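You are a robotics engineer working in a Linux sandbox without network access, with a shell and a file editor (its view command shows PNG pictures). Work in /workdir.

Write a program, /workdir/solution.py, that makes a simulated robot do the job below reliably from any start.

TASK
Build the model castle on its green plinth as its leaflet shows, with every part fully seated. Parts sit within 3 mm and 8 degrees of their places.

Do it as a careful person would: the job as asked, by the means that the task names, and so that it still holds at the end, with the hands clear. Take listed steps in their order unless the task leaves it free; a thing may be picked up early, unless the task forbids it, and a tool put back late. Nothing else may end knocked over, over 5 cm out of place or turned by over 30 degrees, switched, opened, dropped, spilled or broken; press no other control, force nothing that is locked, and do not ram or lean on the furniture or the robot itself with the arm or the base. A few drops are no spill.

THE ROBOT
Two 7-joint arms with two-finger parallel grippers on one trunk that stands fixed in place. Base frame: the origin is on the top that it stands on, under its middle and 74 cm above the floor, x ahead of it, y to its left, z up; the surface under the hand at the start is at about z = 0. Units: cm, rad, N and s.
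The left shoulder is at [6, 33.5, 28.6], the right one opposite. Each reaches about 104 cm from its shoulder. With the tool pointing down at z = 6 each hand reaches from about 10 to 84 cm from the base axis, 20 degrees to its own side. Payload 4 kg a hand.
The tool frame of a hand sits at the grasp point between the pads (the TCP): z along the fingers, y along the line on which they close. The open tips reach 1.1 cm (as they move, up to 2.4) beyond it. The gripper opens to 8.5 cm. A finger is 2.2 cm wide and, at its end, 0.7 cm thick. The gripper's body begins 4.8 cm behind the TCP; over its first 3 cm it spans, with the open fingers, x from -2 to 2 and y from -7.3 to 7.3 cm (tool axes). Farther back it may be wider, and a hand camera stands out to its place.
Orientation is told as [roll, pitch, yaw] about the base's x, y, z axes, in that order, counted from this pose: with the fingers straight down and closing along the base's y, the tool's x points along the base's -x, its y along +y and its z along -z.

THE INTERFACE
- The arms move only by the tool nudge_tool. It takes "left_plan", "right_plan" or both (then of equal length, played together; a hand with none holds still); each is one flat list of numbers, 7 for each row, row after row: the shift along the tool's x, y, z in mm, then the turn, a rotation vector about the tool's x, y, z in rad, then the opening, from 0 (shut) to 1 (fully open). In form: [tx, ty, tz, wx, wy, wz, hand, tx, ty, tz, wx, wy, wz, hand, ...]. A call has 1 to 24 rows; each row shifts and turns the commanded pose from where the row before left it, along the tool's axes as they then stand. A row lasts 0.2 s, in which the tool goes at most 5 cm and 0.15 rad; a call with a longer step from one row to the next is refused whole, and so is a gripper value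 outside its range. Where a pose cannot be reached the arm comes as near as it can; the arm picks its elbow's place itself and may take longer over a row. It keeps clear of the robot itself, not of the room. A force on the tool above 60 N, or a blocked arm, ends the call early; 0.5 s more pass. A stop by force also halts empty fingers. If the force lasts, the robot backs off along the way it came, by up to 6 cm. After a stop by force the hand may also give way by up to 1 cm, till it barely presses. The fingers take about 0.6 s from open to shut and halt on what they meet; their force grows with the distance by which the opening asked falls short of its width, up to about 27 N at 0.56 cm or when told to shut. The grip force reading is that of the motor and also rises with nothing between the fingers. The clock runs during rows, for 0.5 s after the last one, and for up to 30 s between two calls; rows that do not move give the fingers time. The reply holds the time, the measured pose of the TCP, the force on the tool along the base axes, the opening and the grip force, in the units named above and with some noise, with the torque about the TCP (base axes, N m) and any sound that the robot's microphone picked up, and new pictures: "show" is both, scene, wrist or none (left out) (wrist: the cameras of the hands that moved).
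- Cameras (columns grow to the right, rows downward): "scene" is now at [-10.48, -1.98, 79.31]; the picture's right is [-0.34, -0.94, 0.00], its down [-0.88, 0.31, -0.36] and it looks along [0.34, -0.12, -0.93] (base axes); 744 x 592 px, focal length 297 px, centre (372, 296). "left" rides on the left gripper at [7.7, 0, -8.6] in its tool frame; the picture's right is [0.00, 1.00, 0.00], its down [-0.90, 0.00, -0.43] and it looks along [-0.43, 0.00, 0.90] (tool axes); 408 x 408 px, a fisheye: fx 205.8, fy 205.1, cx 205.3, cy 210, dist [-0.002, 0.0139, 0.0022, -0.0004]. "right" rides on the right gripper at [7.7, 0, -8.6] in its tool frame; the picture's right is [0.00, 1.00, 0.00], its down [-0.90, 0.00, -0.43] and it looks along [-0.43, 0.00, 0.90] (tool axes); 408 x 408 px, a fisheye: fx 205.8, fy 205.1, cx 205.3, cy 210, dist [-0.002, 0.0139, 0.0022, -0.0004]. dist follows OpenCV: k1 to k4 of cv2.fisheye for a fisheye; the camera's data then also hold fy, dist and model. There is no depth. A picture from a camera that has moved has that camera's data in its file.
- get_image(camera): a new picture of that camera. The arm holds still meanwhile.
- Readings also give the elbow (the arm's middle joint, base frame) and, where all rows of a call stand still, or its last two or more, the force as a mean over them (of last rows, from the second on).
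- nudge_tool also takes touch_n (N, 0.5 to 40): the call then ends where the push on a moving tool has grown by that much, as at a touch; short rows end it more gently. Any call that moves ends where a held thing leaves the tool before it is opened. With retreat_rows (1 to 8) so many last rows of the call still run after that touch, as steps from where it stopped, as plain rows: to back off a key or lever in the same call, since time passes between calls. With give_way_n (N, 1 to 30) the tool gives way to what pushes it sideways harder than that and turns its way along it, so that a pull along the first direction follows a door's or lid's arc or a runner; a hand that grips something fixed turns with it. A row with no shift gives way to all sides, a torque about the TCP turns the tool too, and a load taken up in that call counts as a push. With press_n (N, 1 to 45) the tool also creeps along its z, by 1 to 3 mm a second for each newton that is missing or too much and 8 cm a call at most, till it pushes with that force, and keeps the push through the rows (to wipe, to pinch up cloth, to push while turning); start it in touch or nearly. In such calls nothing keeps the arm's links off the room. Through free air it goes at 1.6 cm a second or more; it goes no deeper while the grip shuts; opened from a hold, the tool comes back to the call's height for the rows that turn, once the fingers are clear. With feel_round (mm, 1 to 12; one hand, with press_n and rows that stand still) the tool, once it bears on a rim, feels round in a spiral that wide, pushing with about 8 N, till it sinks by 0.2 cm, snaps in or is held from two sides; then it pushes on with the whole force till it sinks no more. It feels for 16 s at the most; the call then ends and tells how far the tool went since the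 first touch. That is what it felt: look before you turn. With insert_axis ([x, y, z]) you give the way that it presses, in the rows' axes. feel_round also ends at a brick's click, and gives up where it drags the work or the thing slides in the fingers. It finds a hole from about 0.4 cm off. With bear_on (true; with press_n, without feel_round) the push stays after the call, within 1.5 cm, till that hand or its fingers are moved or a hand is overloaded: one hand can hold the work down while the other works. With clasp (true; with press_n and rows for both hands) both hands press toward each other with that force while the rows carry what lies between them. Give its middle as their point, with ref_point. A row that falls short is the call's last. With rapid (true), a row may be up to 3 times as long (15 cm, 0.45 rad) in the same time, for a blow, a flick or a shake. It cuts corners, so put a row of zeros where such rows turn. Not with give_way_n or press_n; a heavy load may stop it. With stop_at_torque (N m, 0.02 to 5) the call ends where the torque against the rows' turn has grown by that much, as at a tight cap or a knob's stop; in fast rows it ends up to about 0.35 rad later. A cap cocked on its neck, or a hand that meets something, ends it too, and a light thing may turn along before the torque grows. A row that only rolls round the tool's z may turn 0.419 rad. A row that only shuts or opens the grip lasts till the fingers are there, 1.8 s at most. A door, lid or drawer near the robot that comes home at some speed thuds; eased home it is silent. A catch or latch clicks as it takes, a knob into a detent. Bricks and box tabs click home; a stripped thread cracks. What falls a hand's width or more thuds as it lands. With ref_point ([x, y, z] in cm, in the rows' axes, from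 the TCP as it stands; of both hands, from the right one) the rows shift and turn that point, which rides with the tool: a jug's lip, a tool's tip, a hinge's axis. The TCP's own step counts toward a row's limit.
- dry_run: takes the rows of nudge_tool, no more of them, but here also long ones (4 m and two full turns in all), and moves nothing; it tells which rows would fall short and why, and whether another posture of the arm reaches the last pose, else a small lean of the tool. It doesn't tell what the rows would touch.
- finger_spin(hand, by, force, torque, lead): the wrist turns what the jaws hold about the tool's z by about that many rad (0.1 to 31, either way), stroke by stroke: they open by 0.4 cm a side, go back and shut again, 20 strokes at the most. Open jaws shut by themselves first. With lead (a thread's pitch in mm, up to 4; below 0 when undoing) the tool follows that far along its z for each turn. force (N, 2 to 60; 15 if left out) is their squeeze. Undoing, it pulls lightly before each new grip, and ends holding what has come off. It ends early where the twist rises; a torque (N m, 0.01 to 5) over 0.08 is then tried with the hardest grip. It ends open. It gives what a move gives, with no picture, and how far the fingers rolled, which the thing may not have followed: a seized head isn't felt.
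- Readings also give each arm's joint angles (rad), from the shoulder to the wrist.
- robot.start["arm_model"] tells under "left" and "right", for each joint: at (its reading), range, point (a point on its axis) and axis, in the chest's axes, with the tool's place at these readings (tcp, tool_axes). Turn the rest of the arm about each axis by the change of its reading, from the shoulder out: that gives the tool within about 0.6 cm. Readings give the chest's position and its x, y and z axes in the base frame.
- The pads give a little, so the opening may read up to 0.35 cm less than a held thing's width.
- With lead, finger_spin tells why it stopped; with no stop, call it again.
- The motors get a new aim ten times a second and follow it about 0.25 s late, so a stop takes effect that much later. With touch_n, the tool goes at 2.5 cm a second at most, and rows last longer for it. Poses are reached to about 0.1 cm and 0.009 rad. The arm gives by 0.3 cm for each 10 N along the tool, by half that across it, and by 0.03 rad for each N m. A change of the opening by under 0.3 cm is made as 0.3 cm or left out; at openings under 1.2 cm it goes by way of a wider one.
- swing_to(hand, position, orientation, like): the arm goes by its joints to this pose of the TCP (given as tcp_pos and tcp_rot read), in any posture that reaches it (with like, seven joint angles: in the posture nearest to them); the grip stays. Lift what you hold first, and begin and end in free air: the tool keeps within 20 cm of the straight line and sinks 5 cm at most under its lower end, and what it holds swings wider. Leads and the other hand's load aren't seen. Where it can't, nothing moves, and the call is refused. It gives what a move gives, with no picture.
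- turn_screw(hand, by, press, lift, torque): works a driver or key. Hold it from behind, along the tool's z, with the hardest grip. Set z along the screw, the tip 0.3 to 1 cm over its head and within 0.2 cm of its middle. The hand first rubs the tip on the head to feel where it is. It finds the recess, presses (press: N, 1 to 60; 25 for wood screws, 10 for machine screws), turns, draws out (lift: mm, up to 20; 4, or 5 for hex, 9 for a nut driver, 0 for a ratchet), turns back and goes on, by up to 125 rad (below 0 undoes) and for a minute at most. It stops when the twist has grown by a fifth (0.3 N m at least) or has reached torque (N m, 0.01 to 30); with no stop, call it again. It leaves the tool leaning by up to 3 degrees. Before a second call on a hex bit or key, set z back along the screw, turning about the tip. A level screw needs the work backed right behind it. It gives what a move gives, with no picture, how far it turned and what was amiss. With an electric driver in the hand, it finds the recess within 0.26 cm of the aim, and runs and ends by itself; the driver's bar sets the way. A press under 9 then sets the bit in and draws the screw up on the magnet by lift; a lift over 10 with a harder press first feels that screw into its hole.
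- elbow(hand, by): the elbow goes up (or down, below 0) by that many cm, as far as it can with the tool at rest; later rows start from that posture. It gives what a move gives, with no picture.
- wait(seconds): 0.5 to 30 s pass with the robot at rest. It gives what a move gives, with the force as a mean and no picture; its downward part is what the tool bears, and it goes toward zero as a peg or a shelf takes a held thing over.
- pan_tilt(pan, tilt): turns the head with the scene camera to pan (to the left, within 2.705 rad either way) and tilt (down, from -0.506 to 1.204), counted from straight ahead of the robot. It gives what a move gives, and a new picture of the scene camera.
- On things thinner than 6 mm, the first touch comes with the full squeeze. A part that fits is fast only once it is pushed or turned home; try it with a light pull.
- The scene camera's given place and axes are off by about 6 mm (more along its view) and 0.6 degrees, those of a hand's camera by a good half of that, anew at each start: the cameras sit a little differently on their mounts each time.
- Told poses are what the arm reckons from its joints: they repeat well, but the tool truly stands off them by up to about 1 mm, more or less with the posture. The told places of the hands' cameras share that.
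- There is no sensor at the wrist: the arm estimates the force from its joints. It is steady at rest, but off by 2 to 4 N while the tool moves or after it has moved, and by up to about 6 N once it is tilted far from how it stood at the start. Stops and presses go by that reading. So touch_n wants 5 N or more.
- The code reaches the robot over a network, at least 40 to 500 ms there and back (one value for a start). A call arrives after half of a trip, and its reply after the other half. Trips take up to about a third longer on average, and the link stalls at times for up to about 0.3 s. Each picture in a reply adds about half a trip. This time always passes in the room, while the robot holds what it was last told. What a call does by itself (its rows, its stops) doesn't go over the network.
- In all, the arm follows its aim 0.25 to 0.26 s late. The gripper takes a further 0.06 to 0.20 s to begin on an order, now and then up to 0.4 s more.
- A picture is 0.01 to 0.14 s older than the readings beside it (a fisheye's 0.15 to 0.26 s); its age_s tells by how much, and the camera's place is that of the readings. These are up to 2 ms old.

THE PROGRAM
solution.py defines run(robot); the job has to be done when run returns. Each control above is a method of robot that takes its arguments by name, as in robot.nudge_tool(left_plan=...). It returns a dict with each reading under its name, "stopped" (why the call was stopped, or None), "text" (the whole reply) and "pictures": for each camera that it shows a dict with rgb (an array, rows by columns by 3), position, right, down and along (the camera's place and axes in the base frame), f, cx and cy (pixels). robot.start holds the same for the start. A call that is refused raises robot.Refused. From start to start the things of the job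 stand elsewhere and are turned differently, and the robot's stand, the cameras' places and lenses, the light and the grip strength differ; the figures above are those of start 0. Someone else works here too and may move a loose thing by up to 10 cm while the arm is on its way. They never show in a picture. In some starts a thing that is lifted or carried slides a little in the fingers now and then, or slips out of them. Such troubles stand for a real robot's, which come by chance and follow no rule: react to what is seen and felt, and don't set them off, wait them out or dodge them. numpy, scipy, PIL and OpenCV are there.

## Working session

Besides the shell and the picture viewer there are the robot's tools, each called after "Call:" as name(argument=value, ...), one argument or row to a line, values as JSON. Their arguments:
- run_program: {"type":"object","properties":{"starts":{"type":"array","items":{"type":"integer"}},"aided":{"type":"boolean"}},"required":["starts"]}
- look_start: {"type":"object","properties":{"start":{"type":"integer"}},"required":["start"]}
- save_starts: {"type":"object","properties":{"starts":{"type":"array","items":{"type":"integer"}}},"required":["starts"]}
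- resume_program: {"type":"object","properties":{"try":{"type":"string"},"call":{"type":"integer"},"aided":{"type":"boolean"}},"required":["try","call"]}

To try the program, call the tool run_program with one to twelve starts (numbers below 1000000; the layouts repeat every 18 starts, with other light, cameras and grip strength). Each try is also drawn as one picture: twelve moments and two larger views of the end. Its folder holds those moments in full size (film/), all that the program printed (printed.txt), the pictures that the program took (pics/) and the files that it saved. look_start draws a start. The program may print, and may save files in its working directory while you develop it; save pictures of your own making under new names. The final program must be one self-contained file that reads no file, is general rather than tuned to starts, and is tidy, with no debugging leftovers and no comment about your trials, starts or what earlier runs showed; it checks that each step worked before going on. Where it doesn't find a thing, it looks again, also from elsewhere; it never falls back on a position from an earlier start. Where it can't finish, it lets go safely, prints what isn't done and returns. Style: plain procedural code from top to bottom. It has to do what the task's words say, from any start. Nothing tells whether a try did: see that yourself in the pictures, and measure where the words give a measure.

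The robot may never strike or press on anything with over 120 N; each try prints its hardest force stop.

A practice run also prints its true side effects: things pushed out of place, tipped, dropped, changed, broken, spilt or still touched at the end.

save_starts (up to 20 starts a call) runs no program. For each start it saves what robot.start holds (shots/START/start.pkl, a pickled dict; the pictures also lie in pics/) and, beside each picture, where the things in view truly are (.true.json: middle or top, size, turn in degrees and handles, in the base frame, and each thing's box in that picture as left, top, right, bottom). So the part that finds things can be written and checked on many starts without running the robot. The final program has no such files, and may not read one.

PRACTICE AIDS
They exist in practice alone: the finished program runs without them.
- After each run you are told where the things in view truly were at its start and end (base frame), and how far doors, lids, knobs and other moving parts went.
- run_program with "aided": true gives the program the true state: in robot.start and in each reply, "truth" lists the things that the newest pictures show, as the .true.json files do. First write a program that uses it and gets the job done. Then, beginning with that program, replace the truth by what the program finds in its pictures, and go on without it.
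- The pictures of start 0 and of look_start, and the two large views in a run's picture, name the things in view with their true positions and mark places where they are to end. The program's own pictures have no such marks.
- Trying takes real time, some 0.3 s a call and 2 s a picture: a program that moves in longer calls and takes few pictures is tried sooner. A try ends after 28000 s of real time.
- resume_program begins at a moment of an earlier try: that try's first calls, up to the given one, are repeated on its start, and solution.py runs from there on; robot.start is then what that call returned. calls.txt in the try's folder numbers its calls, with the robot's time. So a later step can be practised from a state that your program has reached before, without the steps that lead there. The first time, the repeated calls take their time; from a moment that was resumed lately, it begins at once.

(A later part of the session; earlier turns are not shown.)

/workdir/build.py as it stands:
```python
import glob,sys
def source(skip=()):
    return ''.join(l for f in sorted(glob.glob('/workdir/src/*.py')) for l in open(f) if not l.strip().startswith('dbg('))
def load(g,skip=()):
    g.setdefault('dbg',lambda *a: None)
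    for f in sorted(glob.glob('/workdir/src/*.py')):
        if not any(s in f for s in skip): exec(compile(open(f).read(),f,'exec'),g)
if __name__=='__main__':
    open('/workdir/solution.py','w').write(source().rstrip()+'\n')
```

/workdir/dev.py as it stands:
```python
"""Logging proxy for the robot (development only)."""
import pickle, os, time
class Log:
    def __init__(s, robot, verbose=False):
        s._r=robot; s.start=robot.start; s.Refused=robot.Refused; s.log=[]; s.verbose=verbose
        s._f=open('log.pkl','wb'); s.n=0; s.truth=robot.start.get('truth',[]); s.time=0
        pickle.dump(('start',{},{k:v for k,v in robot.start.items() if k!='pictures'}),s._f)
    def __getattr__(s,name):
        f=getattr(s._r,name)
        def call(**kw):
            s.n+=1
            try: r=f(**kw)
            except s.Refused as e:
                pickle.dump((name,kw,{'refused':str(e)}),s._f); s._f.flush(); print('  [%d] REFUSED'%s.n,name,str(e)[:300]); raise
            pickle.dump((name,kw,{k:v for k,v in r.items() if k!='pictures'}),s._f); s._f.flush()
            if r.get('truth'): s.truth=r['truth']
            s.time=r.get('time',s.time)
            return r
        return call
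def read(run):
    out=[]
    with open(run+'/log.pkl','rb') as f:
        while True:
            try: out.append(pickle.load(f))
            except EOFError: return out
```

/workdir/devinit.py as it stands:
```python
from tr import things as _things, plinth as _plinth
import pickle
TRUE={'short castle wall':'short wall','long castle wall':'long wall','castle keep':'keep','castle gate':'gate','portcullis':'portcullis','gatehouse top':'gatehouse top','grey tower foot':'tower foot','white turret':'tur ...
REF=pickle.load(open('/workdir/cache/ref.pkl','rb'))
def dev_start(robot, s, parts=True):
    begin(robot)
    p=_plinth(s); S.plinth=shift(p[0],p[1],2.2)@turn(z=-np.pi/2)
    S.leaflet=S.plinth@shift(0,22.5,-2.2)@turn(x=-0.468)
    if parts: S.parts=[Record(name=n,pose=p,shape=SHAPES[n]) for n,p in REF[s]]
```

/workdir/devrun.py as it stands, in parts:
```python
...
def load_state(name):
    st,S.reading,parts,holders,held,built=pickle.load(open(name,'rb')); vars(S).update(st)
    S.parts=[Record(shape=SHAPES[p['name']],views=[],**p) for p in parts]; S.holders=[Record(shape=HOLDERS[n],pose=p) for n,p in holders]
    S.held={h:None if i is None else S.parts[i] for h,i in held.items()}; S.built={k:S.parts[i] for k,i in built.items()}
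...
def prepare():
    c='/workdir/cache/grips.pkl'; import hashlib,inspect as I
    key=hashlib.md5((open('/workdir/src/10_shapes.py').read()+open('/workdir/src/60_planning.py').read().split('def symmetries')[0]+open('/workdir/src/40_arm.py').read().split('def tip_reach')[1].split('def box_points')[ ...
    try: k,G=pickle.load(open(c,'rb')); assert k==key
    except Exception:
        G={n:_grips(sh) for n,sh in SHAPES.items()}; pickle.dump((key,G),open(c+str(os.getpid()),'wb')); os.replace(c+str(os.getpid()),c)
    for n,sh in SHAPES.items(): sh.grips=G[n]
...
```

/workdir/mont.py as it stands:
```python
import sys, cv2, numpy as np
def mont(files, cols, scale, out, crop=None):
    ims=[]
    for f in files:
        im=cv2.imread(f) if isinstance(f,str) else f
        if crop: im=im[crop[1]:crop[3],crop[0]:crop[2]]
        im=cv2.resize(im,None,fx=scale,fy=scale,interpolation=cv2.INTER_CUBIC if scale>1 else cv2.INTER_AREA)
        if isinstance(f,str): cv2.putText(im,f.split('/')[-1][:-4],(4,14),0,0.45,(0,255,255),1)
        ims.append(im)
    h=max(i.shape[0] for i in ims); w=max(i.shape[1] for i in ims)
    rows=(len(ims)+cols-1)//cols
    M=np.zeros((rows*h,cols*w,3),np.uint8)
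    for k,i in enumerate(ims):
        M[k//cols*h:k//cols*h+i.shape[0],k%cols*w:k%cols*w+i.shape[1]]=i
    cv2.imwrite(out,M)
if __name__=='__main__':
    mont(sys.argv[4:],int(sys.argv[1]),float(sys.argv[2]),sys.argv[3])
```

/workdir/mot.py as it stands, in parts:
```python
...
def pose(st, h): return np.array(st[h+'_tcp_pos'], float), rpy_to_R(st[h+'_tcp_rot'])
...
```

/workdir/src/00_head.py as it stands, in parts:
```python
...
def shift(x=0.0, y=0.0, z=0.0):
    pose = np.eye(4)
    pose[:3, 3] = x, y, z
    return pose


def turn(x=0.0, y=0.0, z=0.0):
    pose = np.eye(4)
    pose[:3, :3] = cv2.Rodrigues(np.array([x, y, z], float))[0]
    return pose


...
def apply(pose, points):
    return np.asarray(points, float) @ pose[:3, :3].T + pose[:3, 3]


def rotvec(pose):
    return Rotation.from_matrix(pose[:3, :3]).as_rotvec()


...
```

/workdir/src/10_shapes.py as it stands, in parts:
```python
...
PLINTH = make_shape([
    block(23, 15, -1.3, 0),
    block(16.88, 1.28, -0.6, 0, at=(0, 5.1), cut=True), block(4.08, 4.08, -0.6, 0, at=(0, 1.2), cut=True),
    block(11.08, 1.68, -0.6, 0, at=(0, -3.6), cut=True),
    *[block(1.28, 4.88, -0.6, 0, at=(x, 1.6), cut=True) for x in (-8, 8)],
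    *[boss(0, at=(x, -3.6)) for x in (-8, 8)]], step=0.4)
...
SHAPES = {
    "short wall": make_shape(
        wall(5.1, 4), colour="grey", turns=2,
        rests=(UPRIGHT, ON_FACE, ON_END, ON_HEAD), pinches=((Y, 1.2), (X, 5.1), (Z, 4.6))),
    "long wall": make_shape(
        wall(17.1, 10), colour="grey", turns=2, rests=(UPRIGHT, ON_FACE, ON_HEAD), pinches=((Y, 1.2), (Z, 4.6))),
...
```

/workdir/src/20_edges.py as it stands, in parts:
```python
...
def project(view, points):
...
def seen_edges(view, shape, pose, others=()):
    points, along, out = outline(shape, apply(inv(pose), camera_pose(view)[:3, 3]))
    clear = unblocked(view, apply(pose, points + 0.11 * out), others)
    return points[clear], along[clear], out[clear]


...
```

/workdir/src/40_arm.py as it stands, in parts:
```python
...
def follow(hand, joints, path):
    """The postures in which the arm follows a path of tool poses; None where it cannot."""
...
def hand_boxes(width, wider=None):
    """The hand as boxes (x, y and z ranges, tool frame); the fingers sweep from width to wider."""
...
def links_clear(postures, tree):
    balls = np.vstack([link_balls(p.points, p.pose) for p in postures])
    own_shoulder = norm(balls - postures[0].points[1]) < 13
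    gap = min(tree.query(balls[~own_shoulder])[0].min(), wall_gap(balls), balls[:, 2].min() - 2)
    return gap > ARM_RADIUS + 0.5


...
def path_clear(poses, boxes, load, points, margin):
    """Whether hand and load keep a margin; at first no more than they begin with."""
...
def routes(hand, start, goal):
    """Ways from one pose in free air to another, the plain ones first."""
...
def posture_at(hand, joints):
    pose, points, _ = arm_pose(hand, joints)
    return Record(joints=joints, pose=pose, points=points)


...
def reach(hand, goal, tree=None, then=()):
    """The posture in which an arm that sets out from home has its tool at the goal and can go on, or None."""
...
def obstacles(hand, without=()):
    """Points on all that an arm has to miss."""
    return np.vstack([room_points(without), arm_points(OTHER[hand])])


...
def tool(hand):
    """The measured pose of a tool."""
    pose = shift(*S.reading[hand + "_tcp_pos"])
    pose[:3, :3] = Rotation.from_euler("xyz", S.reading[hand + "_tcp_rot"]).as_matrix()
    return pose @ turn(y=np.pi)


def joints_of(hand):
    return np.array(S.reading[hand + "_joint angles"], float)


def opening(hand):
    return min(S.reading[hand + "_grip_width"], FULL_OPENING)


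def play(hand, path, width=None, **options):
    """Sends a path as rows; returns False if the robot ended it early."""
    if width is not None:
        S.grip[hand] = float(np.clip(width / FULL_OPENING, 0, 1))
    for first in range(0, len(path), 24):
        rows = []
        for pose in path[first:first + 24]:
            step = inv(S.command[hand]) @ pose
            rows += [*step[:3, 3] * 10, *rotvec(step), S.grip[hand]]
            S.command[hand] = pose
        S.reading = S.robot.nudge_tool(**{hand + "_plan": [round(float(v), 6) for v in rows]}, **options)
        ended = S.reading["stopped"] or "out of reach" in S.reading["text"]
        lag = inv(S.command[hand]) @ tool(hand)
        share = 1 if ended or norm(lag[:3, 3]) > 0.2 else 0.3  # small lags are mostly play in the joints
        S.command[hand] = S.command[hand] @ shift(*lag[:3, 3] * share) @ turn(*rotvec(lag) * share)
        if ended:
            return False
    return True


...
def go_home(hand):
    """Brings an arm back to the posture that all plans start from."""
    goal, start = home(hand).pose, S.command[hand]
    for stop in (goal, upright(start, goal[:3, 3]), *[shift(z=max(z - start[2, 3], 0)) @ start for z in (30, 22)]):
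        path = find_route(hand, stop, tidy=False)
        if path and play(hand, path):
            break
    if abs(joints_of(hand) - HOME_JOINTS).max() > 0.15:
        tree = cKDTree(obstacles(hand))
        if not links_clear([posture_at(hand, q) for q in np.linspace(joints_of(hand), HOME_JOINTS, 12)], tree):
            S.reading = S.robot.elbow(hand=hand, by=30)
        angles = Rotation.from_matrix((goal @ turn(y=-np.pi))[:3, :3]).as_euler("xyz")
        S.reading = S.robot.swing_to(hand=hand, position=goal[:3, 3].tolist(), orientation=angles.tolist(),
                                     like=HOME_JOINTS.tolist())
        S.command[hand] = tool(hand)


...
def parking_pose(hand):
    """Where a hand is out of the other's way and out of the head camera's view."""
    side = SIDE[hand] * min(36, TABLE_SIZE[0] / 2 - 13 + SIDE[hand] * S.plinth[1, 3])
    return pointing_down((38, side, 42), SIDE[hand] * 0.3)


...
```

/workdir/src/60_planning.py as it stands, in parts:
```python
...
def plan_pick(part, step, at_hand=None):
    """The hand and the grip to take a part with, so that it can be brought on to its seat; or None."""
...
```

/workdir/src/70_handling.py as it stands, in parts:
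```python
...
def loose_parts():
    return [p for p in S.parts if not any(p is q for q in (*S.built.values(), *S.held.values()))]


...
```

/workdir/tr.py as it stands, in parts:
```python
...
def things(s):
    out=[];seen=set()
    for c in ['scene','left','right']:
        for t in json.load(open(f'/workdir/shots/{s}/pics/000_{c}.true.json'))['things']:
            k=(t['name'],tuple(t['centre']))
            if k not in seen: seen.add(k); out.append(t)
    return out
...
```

```bash
cd /workdir && cat > summ.py <<'E'
import sys,re,glob
for d in sorted(sum((glob.glob('runs/%s*'%a) for a in sys.argv[1:]),[])):
    try: L=open(d+'/dbg.txt').read().split('\n')
    except OSError: continue
    out=[]
    for l in L:
        b=l.split('| ',1)[-1]
        if b.startswith('STEP'): out.append(' | '+b.split()[1]+':')
        elif b.startswith('pick'): out.append(b.split()[1][0].upper())
        elif b.startswith('action'): out.append({'p':'','s':'D','h':'H'}[b[7]])
        elif b.startswith('touch'): out.append('t')
        elif b.startswith('felt'): out.append('f')
        elif b.startswith('TROUBLE'): out.append('!')
        elif b.startswith('search'): out.append('?')
    print(d[5:],''.join(out))
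E
python3 summ.py 015; grep -v recheck runs/015_start36/dbg.txt | sed -n '/STEP 6/,$p' | cut -c1-150 | head -100
```

```text
015_start36  | 0:Ltt | 1:Lt | 2:Rtt | 3:Rt | 4:Lttf | 5:Rt | 6:LDRtt | 7:Rttf | 8:RDRt | 9:Lt | 10:Lt | 11:L!!!
015_start37  | 0:Lttf | 1:L!L!L!
015_start38  | 0:Lt | 1:L!L!L!
015_start40  | 0:Rttf | 1:Rt | 2:Rtt | 3:Lt | 4:Lt | 5:Rt | 6:Lt | 7:Rttfttfttfttf!DRttfttfttfttf!!
015_start41  | 0:Lt | 1:RDLtt | 2:Rt | 3:Lt | 4:Ltt | 5:Rt | 6:Lt | 7:Lttfttfttfttf!DRttfttfttfttf!DRttfttfttfttf!
 168  600 | STEP 6 gatehouse top
 177  623 | inspected gatehouse top 3 0.70 0.47 [0.010 0.005 0.007] T[-0.02 -0.01 0.01] yaw-0 tilt 89/90
 177  623 | pick left set down 6.20 0.52 1.03
 180  627 | before grip 0.56 0.85 [0.001 0.048 0.001] T[-0.02 0.04 0.01] yaw+0 tilt 89/90 <ov49>
 182  629 | close gatehouse top 0.08 None
 183  632 | closed 6.19 6.20 (-1.60 1.10 -1.00)
 185  636 | hold gatehouse top 0.46 [-0.08 -0.02 0.00] [-0.001 0.015 0.002] T[-0.01 0.05 -0.11] yaw-0 tilt 90/90 <ov50>
 185  636 | action set down
 188  650 | hold gatehouse top 0.39 [0.10 0.08 0.04] [0.003 0.035 -0.006] T[0.09 -0.06 0.07] yaw-0 tilt 2/0 <ov51>
 201  679 | inspected gatehouse top 3 0.63 0.41 [-0.09 -0.03 0.04] T[0.03 -0.01 -0.01] yaw+0 tilt 1/0
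 201  679 | pick right place 6.20 0.00 0.02
 205  686 | before grip 0.46 0.86 [0.04 -0.10 0.01] T[0.07 -0.11 0.01] yaw+0 tilt 1/0 <ov52>
 207  688 | close gatehouse top 0.04 None
 208  691 | closed 6.19 6.20 (0.70 1.30 -0.70)
 210  695 | hold gatehouse top 0.50 [0.09 0.02 0.01] [-0.001 -0.004 0.003] T[-0.01 -0.03 0.09] yaw+0 tilt 1/0 <ov53>
 210  695 | action place
 212  702 | hold gatehouse top 0.56 [-0.09 0.11 0.06] [0.001 -0.028 -0.001] T[-0.09 -0.04 0.08] yaw+0 tilt 1/1 <ov54>
 212  702 | plinth 0.53 [-0.03 -0.09 0.01] 0.00 <ov55>
 212  702 | base 0.39 [0.013 0.029 -0.000]
 214  705 | hold gatehouse top 0.52 [0.031 -0.018 -0.034] [-0.001 0.011 0.000] T[-0.11 -0.06 0.03] yaw+0 tilt 1/1 <ov56>
 214  705 | plinth 0.55 [0.009 0.030 0.002] 0.00 <ov57>
 214  705 | base 0.39 [-0.013 0.032 -0.002]
 215  707 | aimed [-0.03 0.12 2.44] [0.004 0.002 -0.002]
 216  713 | touch 0 [-0.04 0.11 0.84] (-0.10 0.50 -1.70) True T[-0.22 -0.18 -0.75] yaw+0 tilt 0/1
 218  717 | hold gatehouse top 0.53 [0.025 -0.026 -0.009] [-0.001 0.003 0.000] T[-0.03 -0.15 0.08] yaw+0 tilt 0/1 <ov58>
 218  717 | plinth 0.56 [-0.014 0.011 0.002] -0.00 <ov59>
 218  717 | base 0.40 [0.000 0.030 -0.003]
 219  719 | aimed [0.02 0.00 2.36] [-0.007 -0.003 0.001]
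 220  726 | touch 1 [0.02 0.02 0.08] (0.80 -0.90 -1.00) True T[-0.12 -0.07 -0.05] yaw-0 tilt 0/1
 223  732 | left 0.50 [-0.03 0.08 0.12] T[-0.12 -0.07 -0.05] yaw-0 tilt 0/0 <ov60>
 223  732 | STEP 7 tower foot
 229  752 | inspected tower foot 3 0.64 0.41 [-0.009 0.011 -0.019] T[0.02 0.00 0.05] yaw+0 tilt 1/0
 229  754 | pick right place 4.40 0.00 0.02
 234  767 | before grip 0.38 0.56 [-0.005 0.028 0.002] T[0.02 0.03 0.05] yaw+0 tilt 1/0 <ov61>
 236  770 | close tower foot 0.08 None
 237  773 | closed 4.41 4.40 (0.60 1.30 -1.30)
 239  776 | hold tower foot 0.36 [-0.024 0.046 0.029] [0.000 0.012 -0.000] T[0.04 0.04 0.02] yaw+0 tilt 1/0 <ov62>
 239  777 | action place
 242  790 | hold tower foot 0.47 [0.15 0.04 -0.12] [0.002 0.002 -0.000] T[-0.02 0.04 0.12] yaw+0 tilt 0/1 <ov63>
 242  790 | plinth 0.45 [-0.030 -0.016 0.001] -0.00 <ov64>
 244  794 | hold tower foot 0.37 [-0.001 0.001 -0.031] [0.000 0.006 -0.000] T[-0.04 0.01 0.15] yaw+0 tilt 0/0 <ov65>
 244  794 | plinth 0.41 [0.08 0.06 0.00] 0.00 <ov66>
 245  795 | aimed [0.02 0.06 1.05] [-0.004 0.005 -0.002]
 246  801 | touch 0 [-0.07 -0.04 0.20] (-0.30 -0.50 0.00) True T[0.06 0.05 0.00] yaw+0 tilt 0/0
 248  805 | hold tower foot 0.43 [0.027 -0.005 -0.033] [0.000 -0.006 -0.000] T[-0.03 0.11 0.21] yaw+0 tilt 0/0 <ov67>
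 248  805 | plinth 0.39 [0.023 -0.021 0.000] 0.00 <ov68>
 249  806 | aimed [0.08 0.00 1.12] [-0.002 -0.002 0.006]
 250  810 | touch 1 [-0.07 -0.08 0.73] (-1.10 1.90 -3.30) True T[0.07 0.03 -0.50] yaw+0 tilt 0/1
 251  816 | felt [-0.06 -0.07 0.18] True T[0.07 0.03 0.00] yaw+0 tilt 0/0
 254  820 | left 0.46 [-0.08 -0.11 0.29] T[0.07 0.03 0.00] yaw+0 tilt 0/0 <ov69>
 254  820 | STEP 8 tower foot
 258  842 | inspected tower foot 2 0.69 0.49 [0.006 -0.002 0.001] T[0.05 0.01 0.05] yaw+0 tilt 13/14
 258  851 | pick right set down 4.40 0.26 0.04
 261  863 | before grip 0.54 0.57 [-0.10 -0.04 0.02] T[-0.05 -0.03 0.07] yaw+0 tilt 12/14 <ov70>
 263  866 | close tower foot 0.05 None
 264  869 | closed 4.33 4.40 (-0.40 -1.00 -0.80)
 266  873 | hold tower foot 0.67 [0.01 0.06 0.06] [0.005 0.002 -0.002] T[-0.00 -0.10 0.12] yaw+0 tilt 13/14 <ov71>
 266  874 | action set down
 268  883 | hold tower foot 0.52 [-0.05 0.03 -0.06] [0.001 0.000 -0.000] T[-0.04 -0.04 0.15] yaw+0 tilt 0/2 <ov72>
 278  904 | inspected tower foot 3 0.64 0.43 [0.08 0.02 0.03] T[-0.00 -0.00 0.03] yaw+0 tilt 0/0
 278  906 | pick right place 4.40 0.00 0.01
 281  911 | before grip 0.37 0.72 [-0.002 -0.009 -0.000] T[-0.00 -0.01 0.03] yaw+0 tilt 0/0 <ov73>
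 283  914 | close tower foot 0.07 None
 284  917 | closed 4.41 4.40 (2.40 0.30 0.10)
 286  921 | hold tower foot 0.36 [-0.11 0.05 -0.04] [-0.001 0.006 0.000] T[-0.11 -0.01 0.06] yaw+0 tilt 1/0 <ov74>
 286  922 | action place
 289  934 | hold tower foot 0.39 [0.14 0.04 -0.07] [0.001 -0.020 0.000] T[-0.10 -0.00 0.11] yaw+0 tilt 1/1 <ov75>
 289  934 | plinth 0.42 [-0.09 0.06 0.00] 0.00 <ov76>
 291  937 | hold tower foot 0.30 [-0.017 -0.004 -0.019] [-0.000 -0.002 -0.000] T[-0.11 -0.02 0.18] yaw+0 tilt 0/0 <ov77>
 291  937 | plinth 0.47 [0.010 0.004 0.000] 0.00 <ov78>
 292  938 | aimed [-0.05 0.04 1.06] [-0.000 0.003 0.005]
 293  944 | touch 0 [0.04 -0.03 0.13] (-0.80 0.30 1.00) True T[-0.04 0.09 0.01] yaw+0 tilt 0/0
 296  948 | left 0.44 [0.07 -0.01 0.19] T[-0.04 0.09 0.01] yaw+0 tilt 0/0 <ov79>
 296  948 | STEP 9 turret
 305  974 | inspected turret 3 0.76 0.51 [0.011 0.001 -0.031] T[0.08 -0.01 0.01] yaw+0 tilt 1/0
 305  975 | pick left place 5.00 0.00 0.01
 308  980 | before grip 0.49 0.89 [-0.01 0.08 0.03] T[0.06 0.08 0.04] yaw+0 tilt 1/0 <ov80>
 310  983 | close turret 0.05 None
 311  986 | closed 4.87 5.00 (2.10 0.20 -0.50)
 313  989 | hold turret 0.47 [0.04 0.03 -0.06] [0.001 0.002 -0.000] T[-0.09 0.05 0.19] yaw+0 tilt 0/0 <ov81>
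 313  989 | action place
 316  999 | hold turret 0.48 [0.06 0.05 -0.00] [-0.000 0.010 0.000] T[0.11 0.12 0.17] yaw+0 tilt 1/0 <ov82>
 316  999 | plinth 0.45 [0.12 -0.06 -0.00] -0.00 <ov83>
 316  999 | base 0.42 [0.002 0.006 0.002]
 318 1002 | hold turret 0.48 [-0.050 0.001 -0.037] [-0.000 -0.001 0.000] T[0.15 0.06 0.17] yaw+0 tilt 0/1 <ov84>
 318 1002 | plinth 0.53 [0.028 -0.033 0.000] -0.00 <ov85>
 318 1002 | base 0.39 [-0.003 -0.004 0.001]
 319 1003 | aimed [0.01 0.02 1.12] [0.001 -0.007 0.003]
 320 1008 | touch 0 [0.01 0.02 0.19] (-0.30 1.00 0.10) True T[0.14 -0.00 0.01] yaw+0 tilt 0/0
 323 1013 | left 0.53 [-0.10 0.03 0.27] T[0.14 -0.00 0.01] yaw+0 tilt 0/0 <ov86>
 323 1013 | STEP 10 turret
 329 1022 | inspected turret 3 0.78 0.53 [0.022 -0.006 -0.019] T[0.08 0.01 0.02] yaw+0 tilt 0/0
 329 1023 | pick left place 5.00 0.00 0.01
 332 1027 | before grip 0.53 0.87 [-0.055 0.022 0.022] T[0.02 0.03 0.04] yaw+0 tilt 1/0 <ov87>
 334 1030 | close turret 0.09 None
 335 1033 | closed 4.96 5.00 (-0.30 -0.50 0.70)
 337 1037 | hold turret 0.46 [0.00 0.08 -0.08] [-0.001 0.010 0.000] T[-0.02 0.01 0.11] yaw+0 tilt 0/0 <ov88>
 337 1037 | action place
 342 1051 | hold turret 0.46 [0.11 -0.01 -0.02] [-0.001 -0.004 0.000] T[0.17 0.01 0.15] yaw+0 tilt 0/0 <ov89>
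 342 1051 | plinth 0.63 [0.035 -0.016 -0.001] 0.00 <ov90>
```

```bash
cd /workdir && cat > ov.py <<'E'
from devrun import *
import sys,glob,pickle
from mont import mont
def load_ov(run,n):
    d=glob.glob('/workdir/runs/%s*'%run)[0]
    v,th,S.mount,S.plinth,S.wood,parts,truth,tools=pickle.load(open('%s/ov/%s.pkl'%(d,n),'rb'))
    v=Record(**v); v.smooth=cv2.GaussianBlur(np.float32(v.rgb),(0,0),.6); v.truth=truth; v.tools=tools; v.parts=parts
    return v,[(PLINTH if k=='plinth' else SHAPES[k],p) for k,p in th]
def draw(v,things,z=4,r=80,gain=1.0,c=None,dots=True):
    c=apply(things[0][1],things[0][0].middle) if c is None else c
    u=project(v,c); o=np.round(u-r).astype(int)
    im=cv2.warpAffine(np.ascontiguousarray(v.rgb[:,:,::-1]),np.array([[z,0,(-o[0]+.5)*z-.5],[0,z,(-o[1]+.5)*z-.5]],float),(2*r*z,2*r*z),flags=cv2.INTER_CUBIC)
    im=np.uint8(np.clip(255*(im/255*gain)**.8,0,255))
    for k,(sh,p) in enumerate(things if dots else []):
        e=seen_edges(v,sh,p)
        if len(e[0]):
          for q in project(v,apply(p,e[0])): cv2.circle(im,tuple(((q-o+.5)*z-.5).round().astype(int)),1,[(0,0,255),(0,255,255),(255,0,255)][k%3],-1)
    return im
if __name__=='__main__':
    run=sys.argv[1]; r=int(sys.argv[2]); ims=[]
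    for n in sys.argv[3:]:
        v,th=load_ov(run,n); ims.append(draw(v,th,z=max(1,round(250/r)),r=r)); cv2.putText(ims[-1],n,(4,16),0,.6,(0,255,255),2)
    mont(ims,min(3,len(ims)),1,'v/ov.png')
E
python3 ov.py 015_start40 70 54 55 56 58 59 62
```

```text
(no output)
```

View /workdir/v/ov.png

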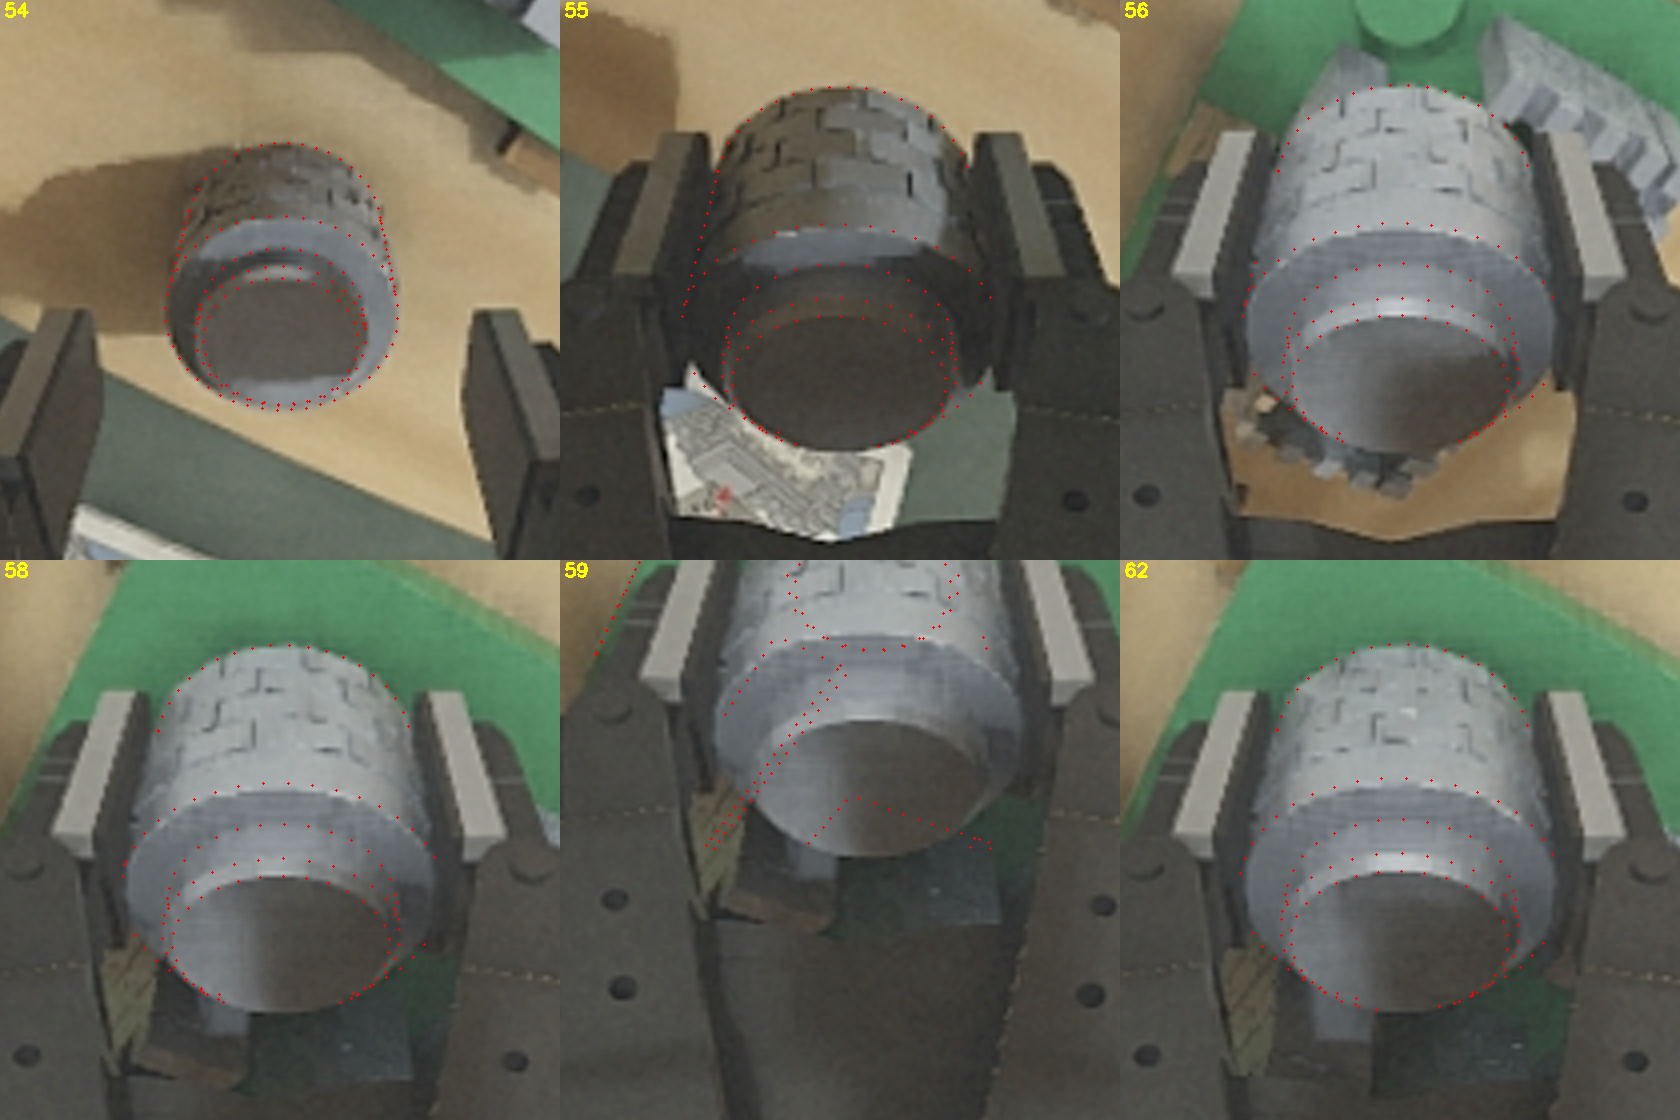

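```bash
cd /workdir && cat > t1.py <<'E'
from devrun import *
import devrun as D, dev, pickle, glob
np.set_printoptions(precision=2,suppress=True,linewidth=200)
D.prepare()
def why(hand,G,then,margin):
    points=obstacles(hand); tree=cKDTree(points); now=posture_at(hand,joints_of(hand)); boxes=hand_boxes(opening(hand))
    for path in routes(hand,now.pose,G):
        P=follow(hand,now.joints,[*path,*then])
        print(len(path),P and (int(links_clear(P,tree)),int(links_clear(P[-3:],tree)),int(path_clear([now.pose,*path],boxes,None,points,margin))),end='; ')
    print()
D.load_state(sorted(glob.glob('runs/015_start37/state*'))[0])
part=[p for p in loose_parts() if p.name=='short wall'][0]
pick=plan_pick(part,1,'left'); goal=part.pose@pick.pose; print(pick.hand,pick.action,pick.margin,goal,tool('right')[:3,3],joints_of('right'),reach('right',parking_pose('right')).joints,joints_of('left'))
why(pick.hand,goal@shift(z=-5),[goal,shift(z=5)@goal],.6)
L=dev.read('runs/015_start38')
for n,k,r in L:
    if 'out of reach' in r.get('text',''): print({a:b for a,b in r.items() if 'out of' in a or a in('left_tcp_pos','left_tcp_rot','left_joint angles','left_elbow','right_elbow','right_tcp_pos')}); break
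D.load_state(sorted(glob.glob('runs/015_start38/state*'))[0])
part=[p for p in loose_parts() if p.name=='short wall'][0]
pick=plan_pick(part,1,'left'); goal=part.pose@pick.pose; print(pick.hand,pick.action,pick.margin,goal)
E
python3 t1.py; grep -v recheck runs/015_start36/dbg.txt | sed -n '/STEP 11/,$p' | cut -c1-150 | head -8
```

```text
left place 0.6 [[  0.62  -0.79   0.    30.66]
 [ -0.79  -0.62  -0.01 -30.25]
 [  0.01   0.    -1.     4.78]
 [  0.     0.     0.     1.  ]] [ 38.04 -35.95  41.97] [ 0.07  0.01  0.17  1.49 -0.    1.64  2.94] [ 0.12  0.01  0.22  1.49 -0.    1.64  2.94] [ 0.55  0.15  0.    1.85 -0.    1.13  0.  ]
13 (1, 1, 0); 50 None; 44 None; 15 (0, 1, 1); 53 None; 47 None; 18 None; 56 None; 50 None; 22 None; 60 None; 54 None; 16 (1, 1, 0); 63 None; 57 None; 19 (0, 1, 1); 66 None; 60 None; 28 None; 75 None; 69 None; 
{'left_tcp_pos': [17.28, -34.94, 10.18], 'left_tcp_rot': [0.098, -0.026, -2.995], 'left_joint angles': [1.471, 1.025, 0.222, 0.862, -0.239, 1.178, -1.429], 'left_elbow': [10.11, -2.79, 50.31], 'left hand out of reach, approached as far as the arm can': "row 18 (row 18: the arm would meet the robot's body; short by 0.2 cm and 0.087 rad)", 'right_tcp_pos': [37.94, -36.02, 42.07], 'right_elbow': [6.57, -35.01, 70.6]}
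left place 0.6 [[  0.93   0.36   0.01  17.02]
 [  0.36  -0.93  -0.1  -35.7 ]
 [ -0.02   0.1   -0.99   4.89]
 [  0.     0.     0.     1.  ]]
 349 1066 | STEP 11 roof
 355 1077 | inspected roof 3 0.86 0.57 [0.03 0.02 -0.08] T[0.06 0.04 -0.06] yaw+0 tilt 0/0
 355 1077 | pick left place 4.80 0.00 0.00
 358 1081 | before grip 0.61 0.94 [0.028 0.011 0.008] T[0.09 0.05 -0.05] yaw+0 tilt 0/0 <ov94>
 360 1083 | close roof 0.02 None
 361 1087 | closed 4.68 4.80 (-0.70 1.20 0.80)
 363 1091 | hold roof 0.65 [0.02 0.04 -0.09] [-0.001 0.017 0.000] T[0.06 0.00 0.08] yaw+0 tilt 1/0 <ov95>
 363 1108 | TROUBLE the roof can't be brought on
```

```bash
cd /workdir && cat > t2.py <<'E'
from devrun import *
import dev,glob,re,collections
np.set_printoptions(precision=3,suppress=True,linewidth=200)
C=collections.Counter(); K=collections.Counter()
for d in glob.glob('runs/015*'):
    try: L=dev.read(d)
    except Exception: continue
    for n,k,r in L:
        if r.get('stopped'): C[re.sub(r'[\d.]+|left|right','#',r['stopped'])]+=1
        for a in r: K[re.sub('left|right','#',a)]+=1
for a,b in C.items(): print(b,a)
print(dict(K))
L=dev.read('runs/015_start41')
def T(r,h): S.reading=r; return tool(h)
cmd={h:T(L[0][2],h) for h in HANDS}
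for i,(n,k,r) in enumerate(L[1:110],1):
    if n=='swing_to': cmd[k['hand']]=T(r,k['hand'])
    if n!='nudge_tool': continue
    h='left' if 'left_plan' in k else 'right'; R=np.reshape(k[h+'_plan'],(-1,7)); c0=cmd[h]
    for row in R: cmd[h]=cmd[h]@shift(*row[:3]/10)@turn(*row[3:6])
    m=T(r,h)
    if i>55: print(i,h[0],len(R),'move',cmd[h][:3,3]-c0[:3,3],'res',m[:3,3]-cmd[h][:3,3],rotvec(m@inv(cmd[h])),bool(r['stopped']))
    if r['stopped']: cmd[h]=m
E
python3 t2.py
```

```text
83 stopped in row # (# hand): the force on the tool changed by as much as was asked; the commanded pose now lies on the row's line, as far along as the tool got
6 stopped in row # (# hand): it sank and bears again, or is held from two sides; the commanded pose is now the measured one
{'stopped': 1171, 'text': 1171, 'time': 837, '#_tcp_pos': 1674, '#_tcp_rot': 1674, '#_force': 1674, '#_moment': 1674, '#_grip_width': 1674, '#_finger_force': 1674, '#_joint angles': 1674, '#_elbow': 1674, 'chest position': 837, 'chest axes': 837, 'head pan, tilt': 837, 'truth': 1171, 'arm_model': 6, "# joints allow a turn about the tool's z of": 821, 'taken': 334, '#_mean force': 270, 'stopped in row 5 (# hand)': 15, 'stopped in row 8 (# hand)': 10, 'stopped in row 4 (# hand)': 3, 'stopped in row 9 (# hand)': 21, 'stopped in row 7 (# hand)': 8, 'the # tool went since the first touch': 24, 'stopped in row 20 (# hand)': 2, 'stopped in row 14 (# hand)': 1, 'stopped in row 18 (# hand)': 3, 'stopped in row 6 (# hand)': 9, 'stopped in row 1 (# hand)': 6, 'stopped in row 10 (# hand)': 10, 'stopped in row 21 (# hand)': 1, '# hand out of reach, approached as far as the arm can': 3}
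56 l 1 move [0. 0. 0.] res [0.315 0.093 0.13 ] [ 0.001 -0.009 -0.   ] False
57 l 24 move [ 1.995 -6.898 -2.008] res [0.26  0.081 0.098] [-0.    -0.009  0.002] False
58 l 12 move [ 0.997 -3.451 -1.012] res [0.263 0.092 0.149] [ 0.006 -0.007  0.001] False
60 l 1 move [-0.03  -0.014 -1.013] res [0.242 0.146 0.122] [ 0.003 -0.004 -0.001] False
61 l 9 move [-0.011 -0.011 -4.005] res [0.263 0.167 0.147] [ 0.003 -0.003 -0.002] False
62 l 1 move [0. 0. 0.] res [0.273 0.167 0.167] [ 0.003 -0.005 -0.002] False
63 l 6 move [0.027 0.015 5.   ] res [0.266 0.061 0.127] [ 0.003 -0.003 -0.003] False
65 l 24 move [ -3.65  -23.226  11.184] res [0.116 0.068 0.043] [-0.003 -0.008 -0.006] False
66 l 24 move [ -4.182 -26.586   0.055] res [ 0.068  0.084 -0.132] [ 0.001 -0.007 -0.005] False
67 l 4 move [-0.391 -2.223 -7.461] res [ 0.089  0.146 -0.041] [-0.001 -0.007 -0.006] False
69 l 4 move [-0.051 -0.089 -5.816] res [ 0.07   0.215 -0.115] [ 0.    -0.006 -0.002] False
71 l 1 move [ 0.089  0.034 -0.284] res [ 0.111  0.151 -0.081] [ 0.001 -0.009 -0.007] False
72 l 8 move [-0.004 -0.003 -1.196] res [0.145 0.144 0.835] [ 0.001 -0.008 -0.004] True
73 l 1 move [ 0.    -0.     0.493] res [-0.02   0.01  -0.063] [0. 0. 0.] False
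75 l 1 move [-0.103 -0.012 -0.216] res [-0.007  0.032 -0.048] [ 0.001 -0.     0.002] False
76 l 8 move [ 0.    -0.009 -1.191] res [-0.038  0.001  0.434] [0.003 0.007 0.   ] True
77 l 1 move [0. 0. 0.] res [ 0.04  0.01 -0.03] [ 0.    -0.007  0.   ] False
78 l 4 move [-0.115  0.     4.999] res [ 0.005  0.01  -0.009] [-0.002 -0.007 -0.   ] False
80 l 15 move [ 6.184 47.456 31.407] res [-0.219 -0.016 -0.036] [-0.003 -0.003 -0.003] False
81 r 24 move [  6.461   6.67  -14.249] res [-0.01  -0.015  0.164] [-0.009  0.002 -0.008] False
82 r 21 move [  5.671   5.883 -12.454] res [ 0.019 -0.188  0.068] [-0.006  0.002 -0.011] False
84 r 16 move [ 1.135 10.642  0.086] res [ 0.104 -0.07   0.102] [-0.009 -0.001 -0.006] False
86 r 7 move [-9.234  4.369 -3.938] res [ 0.157 -0.098  0.07 ] [-0.002 -0.001 -0.008] False
88 r 1 move [0. 0. 0.] res [ 0.167 -0.048  0.03 ] [-0.005  0.    -0.006] False
89 r 7 move [ 5.661 -9.303 -1.691] res [ 0.076 -0.086  0.151] [-0.003 -0.004 -0.008] False
91 r 1 move [ 0.018 -0.029 -1.041] res [ 0.068 -0.097  0.182] [-0.008  0.003 -0.011] False
92 r 9 move [-0.104  0.008 -4.021] res [ 0.032 -0.135  0.042] [-0.009  0.004 -0.012] False
93 r 1 move [0. 0. 0.] res [ 0.072 -0.095  0.092] [-0.002  0.003 -0.007] False
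94 r 5 move [-0.008 -0.026  5.   ] res [ 0.1   -0.109  0.102] [-0.002  0.003 -0.007] False
96 r 24 move [-12.324  14.285   2.755] res [ 0.233 -0.024  0.008] [-0.004 -0.001 -0.011] False
98 r 4 move [-0.001 -0.054 -5.942] res [ 0.194  0.021 -0.06 ] [-0.002 -0.001 -0.009] False
100 r 1 move [-0.011 -0.01  -0.26 ] res [0.205 0.001 0.01 ] [-0.004 -0.002 -0.009] False
101 r 8 move [-0.     0.001 -1.198] res [0.206 0.06  0.428] [-0.007 -0.002 -0.008] True
102 r 1 move [0. 0. 0.] res [-0.02 -0.03 -0.02] [0. 0. 0.] False
103 r 4 move [-0.015  0.015  5.   ] res [ 0.035 -0.065  0.03 ] [-0.    -0.002 -0.002] False
105 r 8 move [  0.179 -11.135  15.693] res [ 0.076 -0.07  -0.023] [ 0.006 -0.001 -0.003] False
107 r 17 move [  2.29 -21.34  15.82] res [-0.08  0.01  0.  ] [ 0.004  0.001 -0.004] False
108 l 18 move [ -9.796 -62.558 -28.343] res [-0.253  0.082  0.077] [-0.003 -0.002 -0.001] False
```

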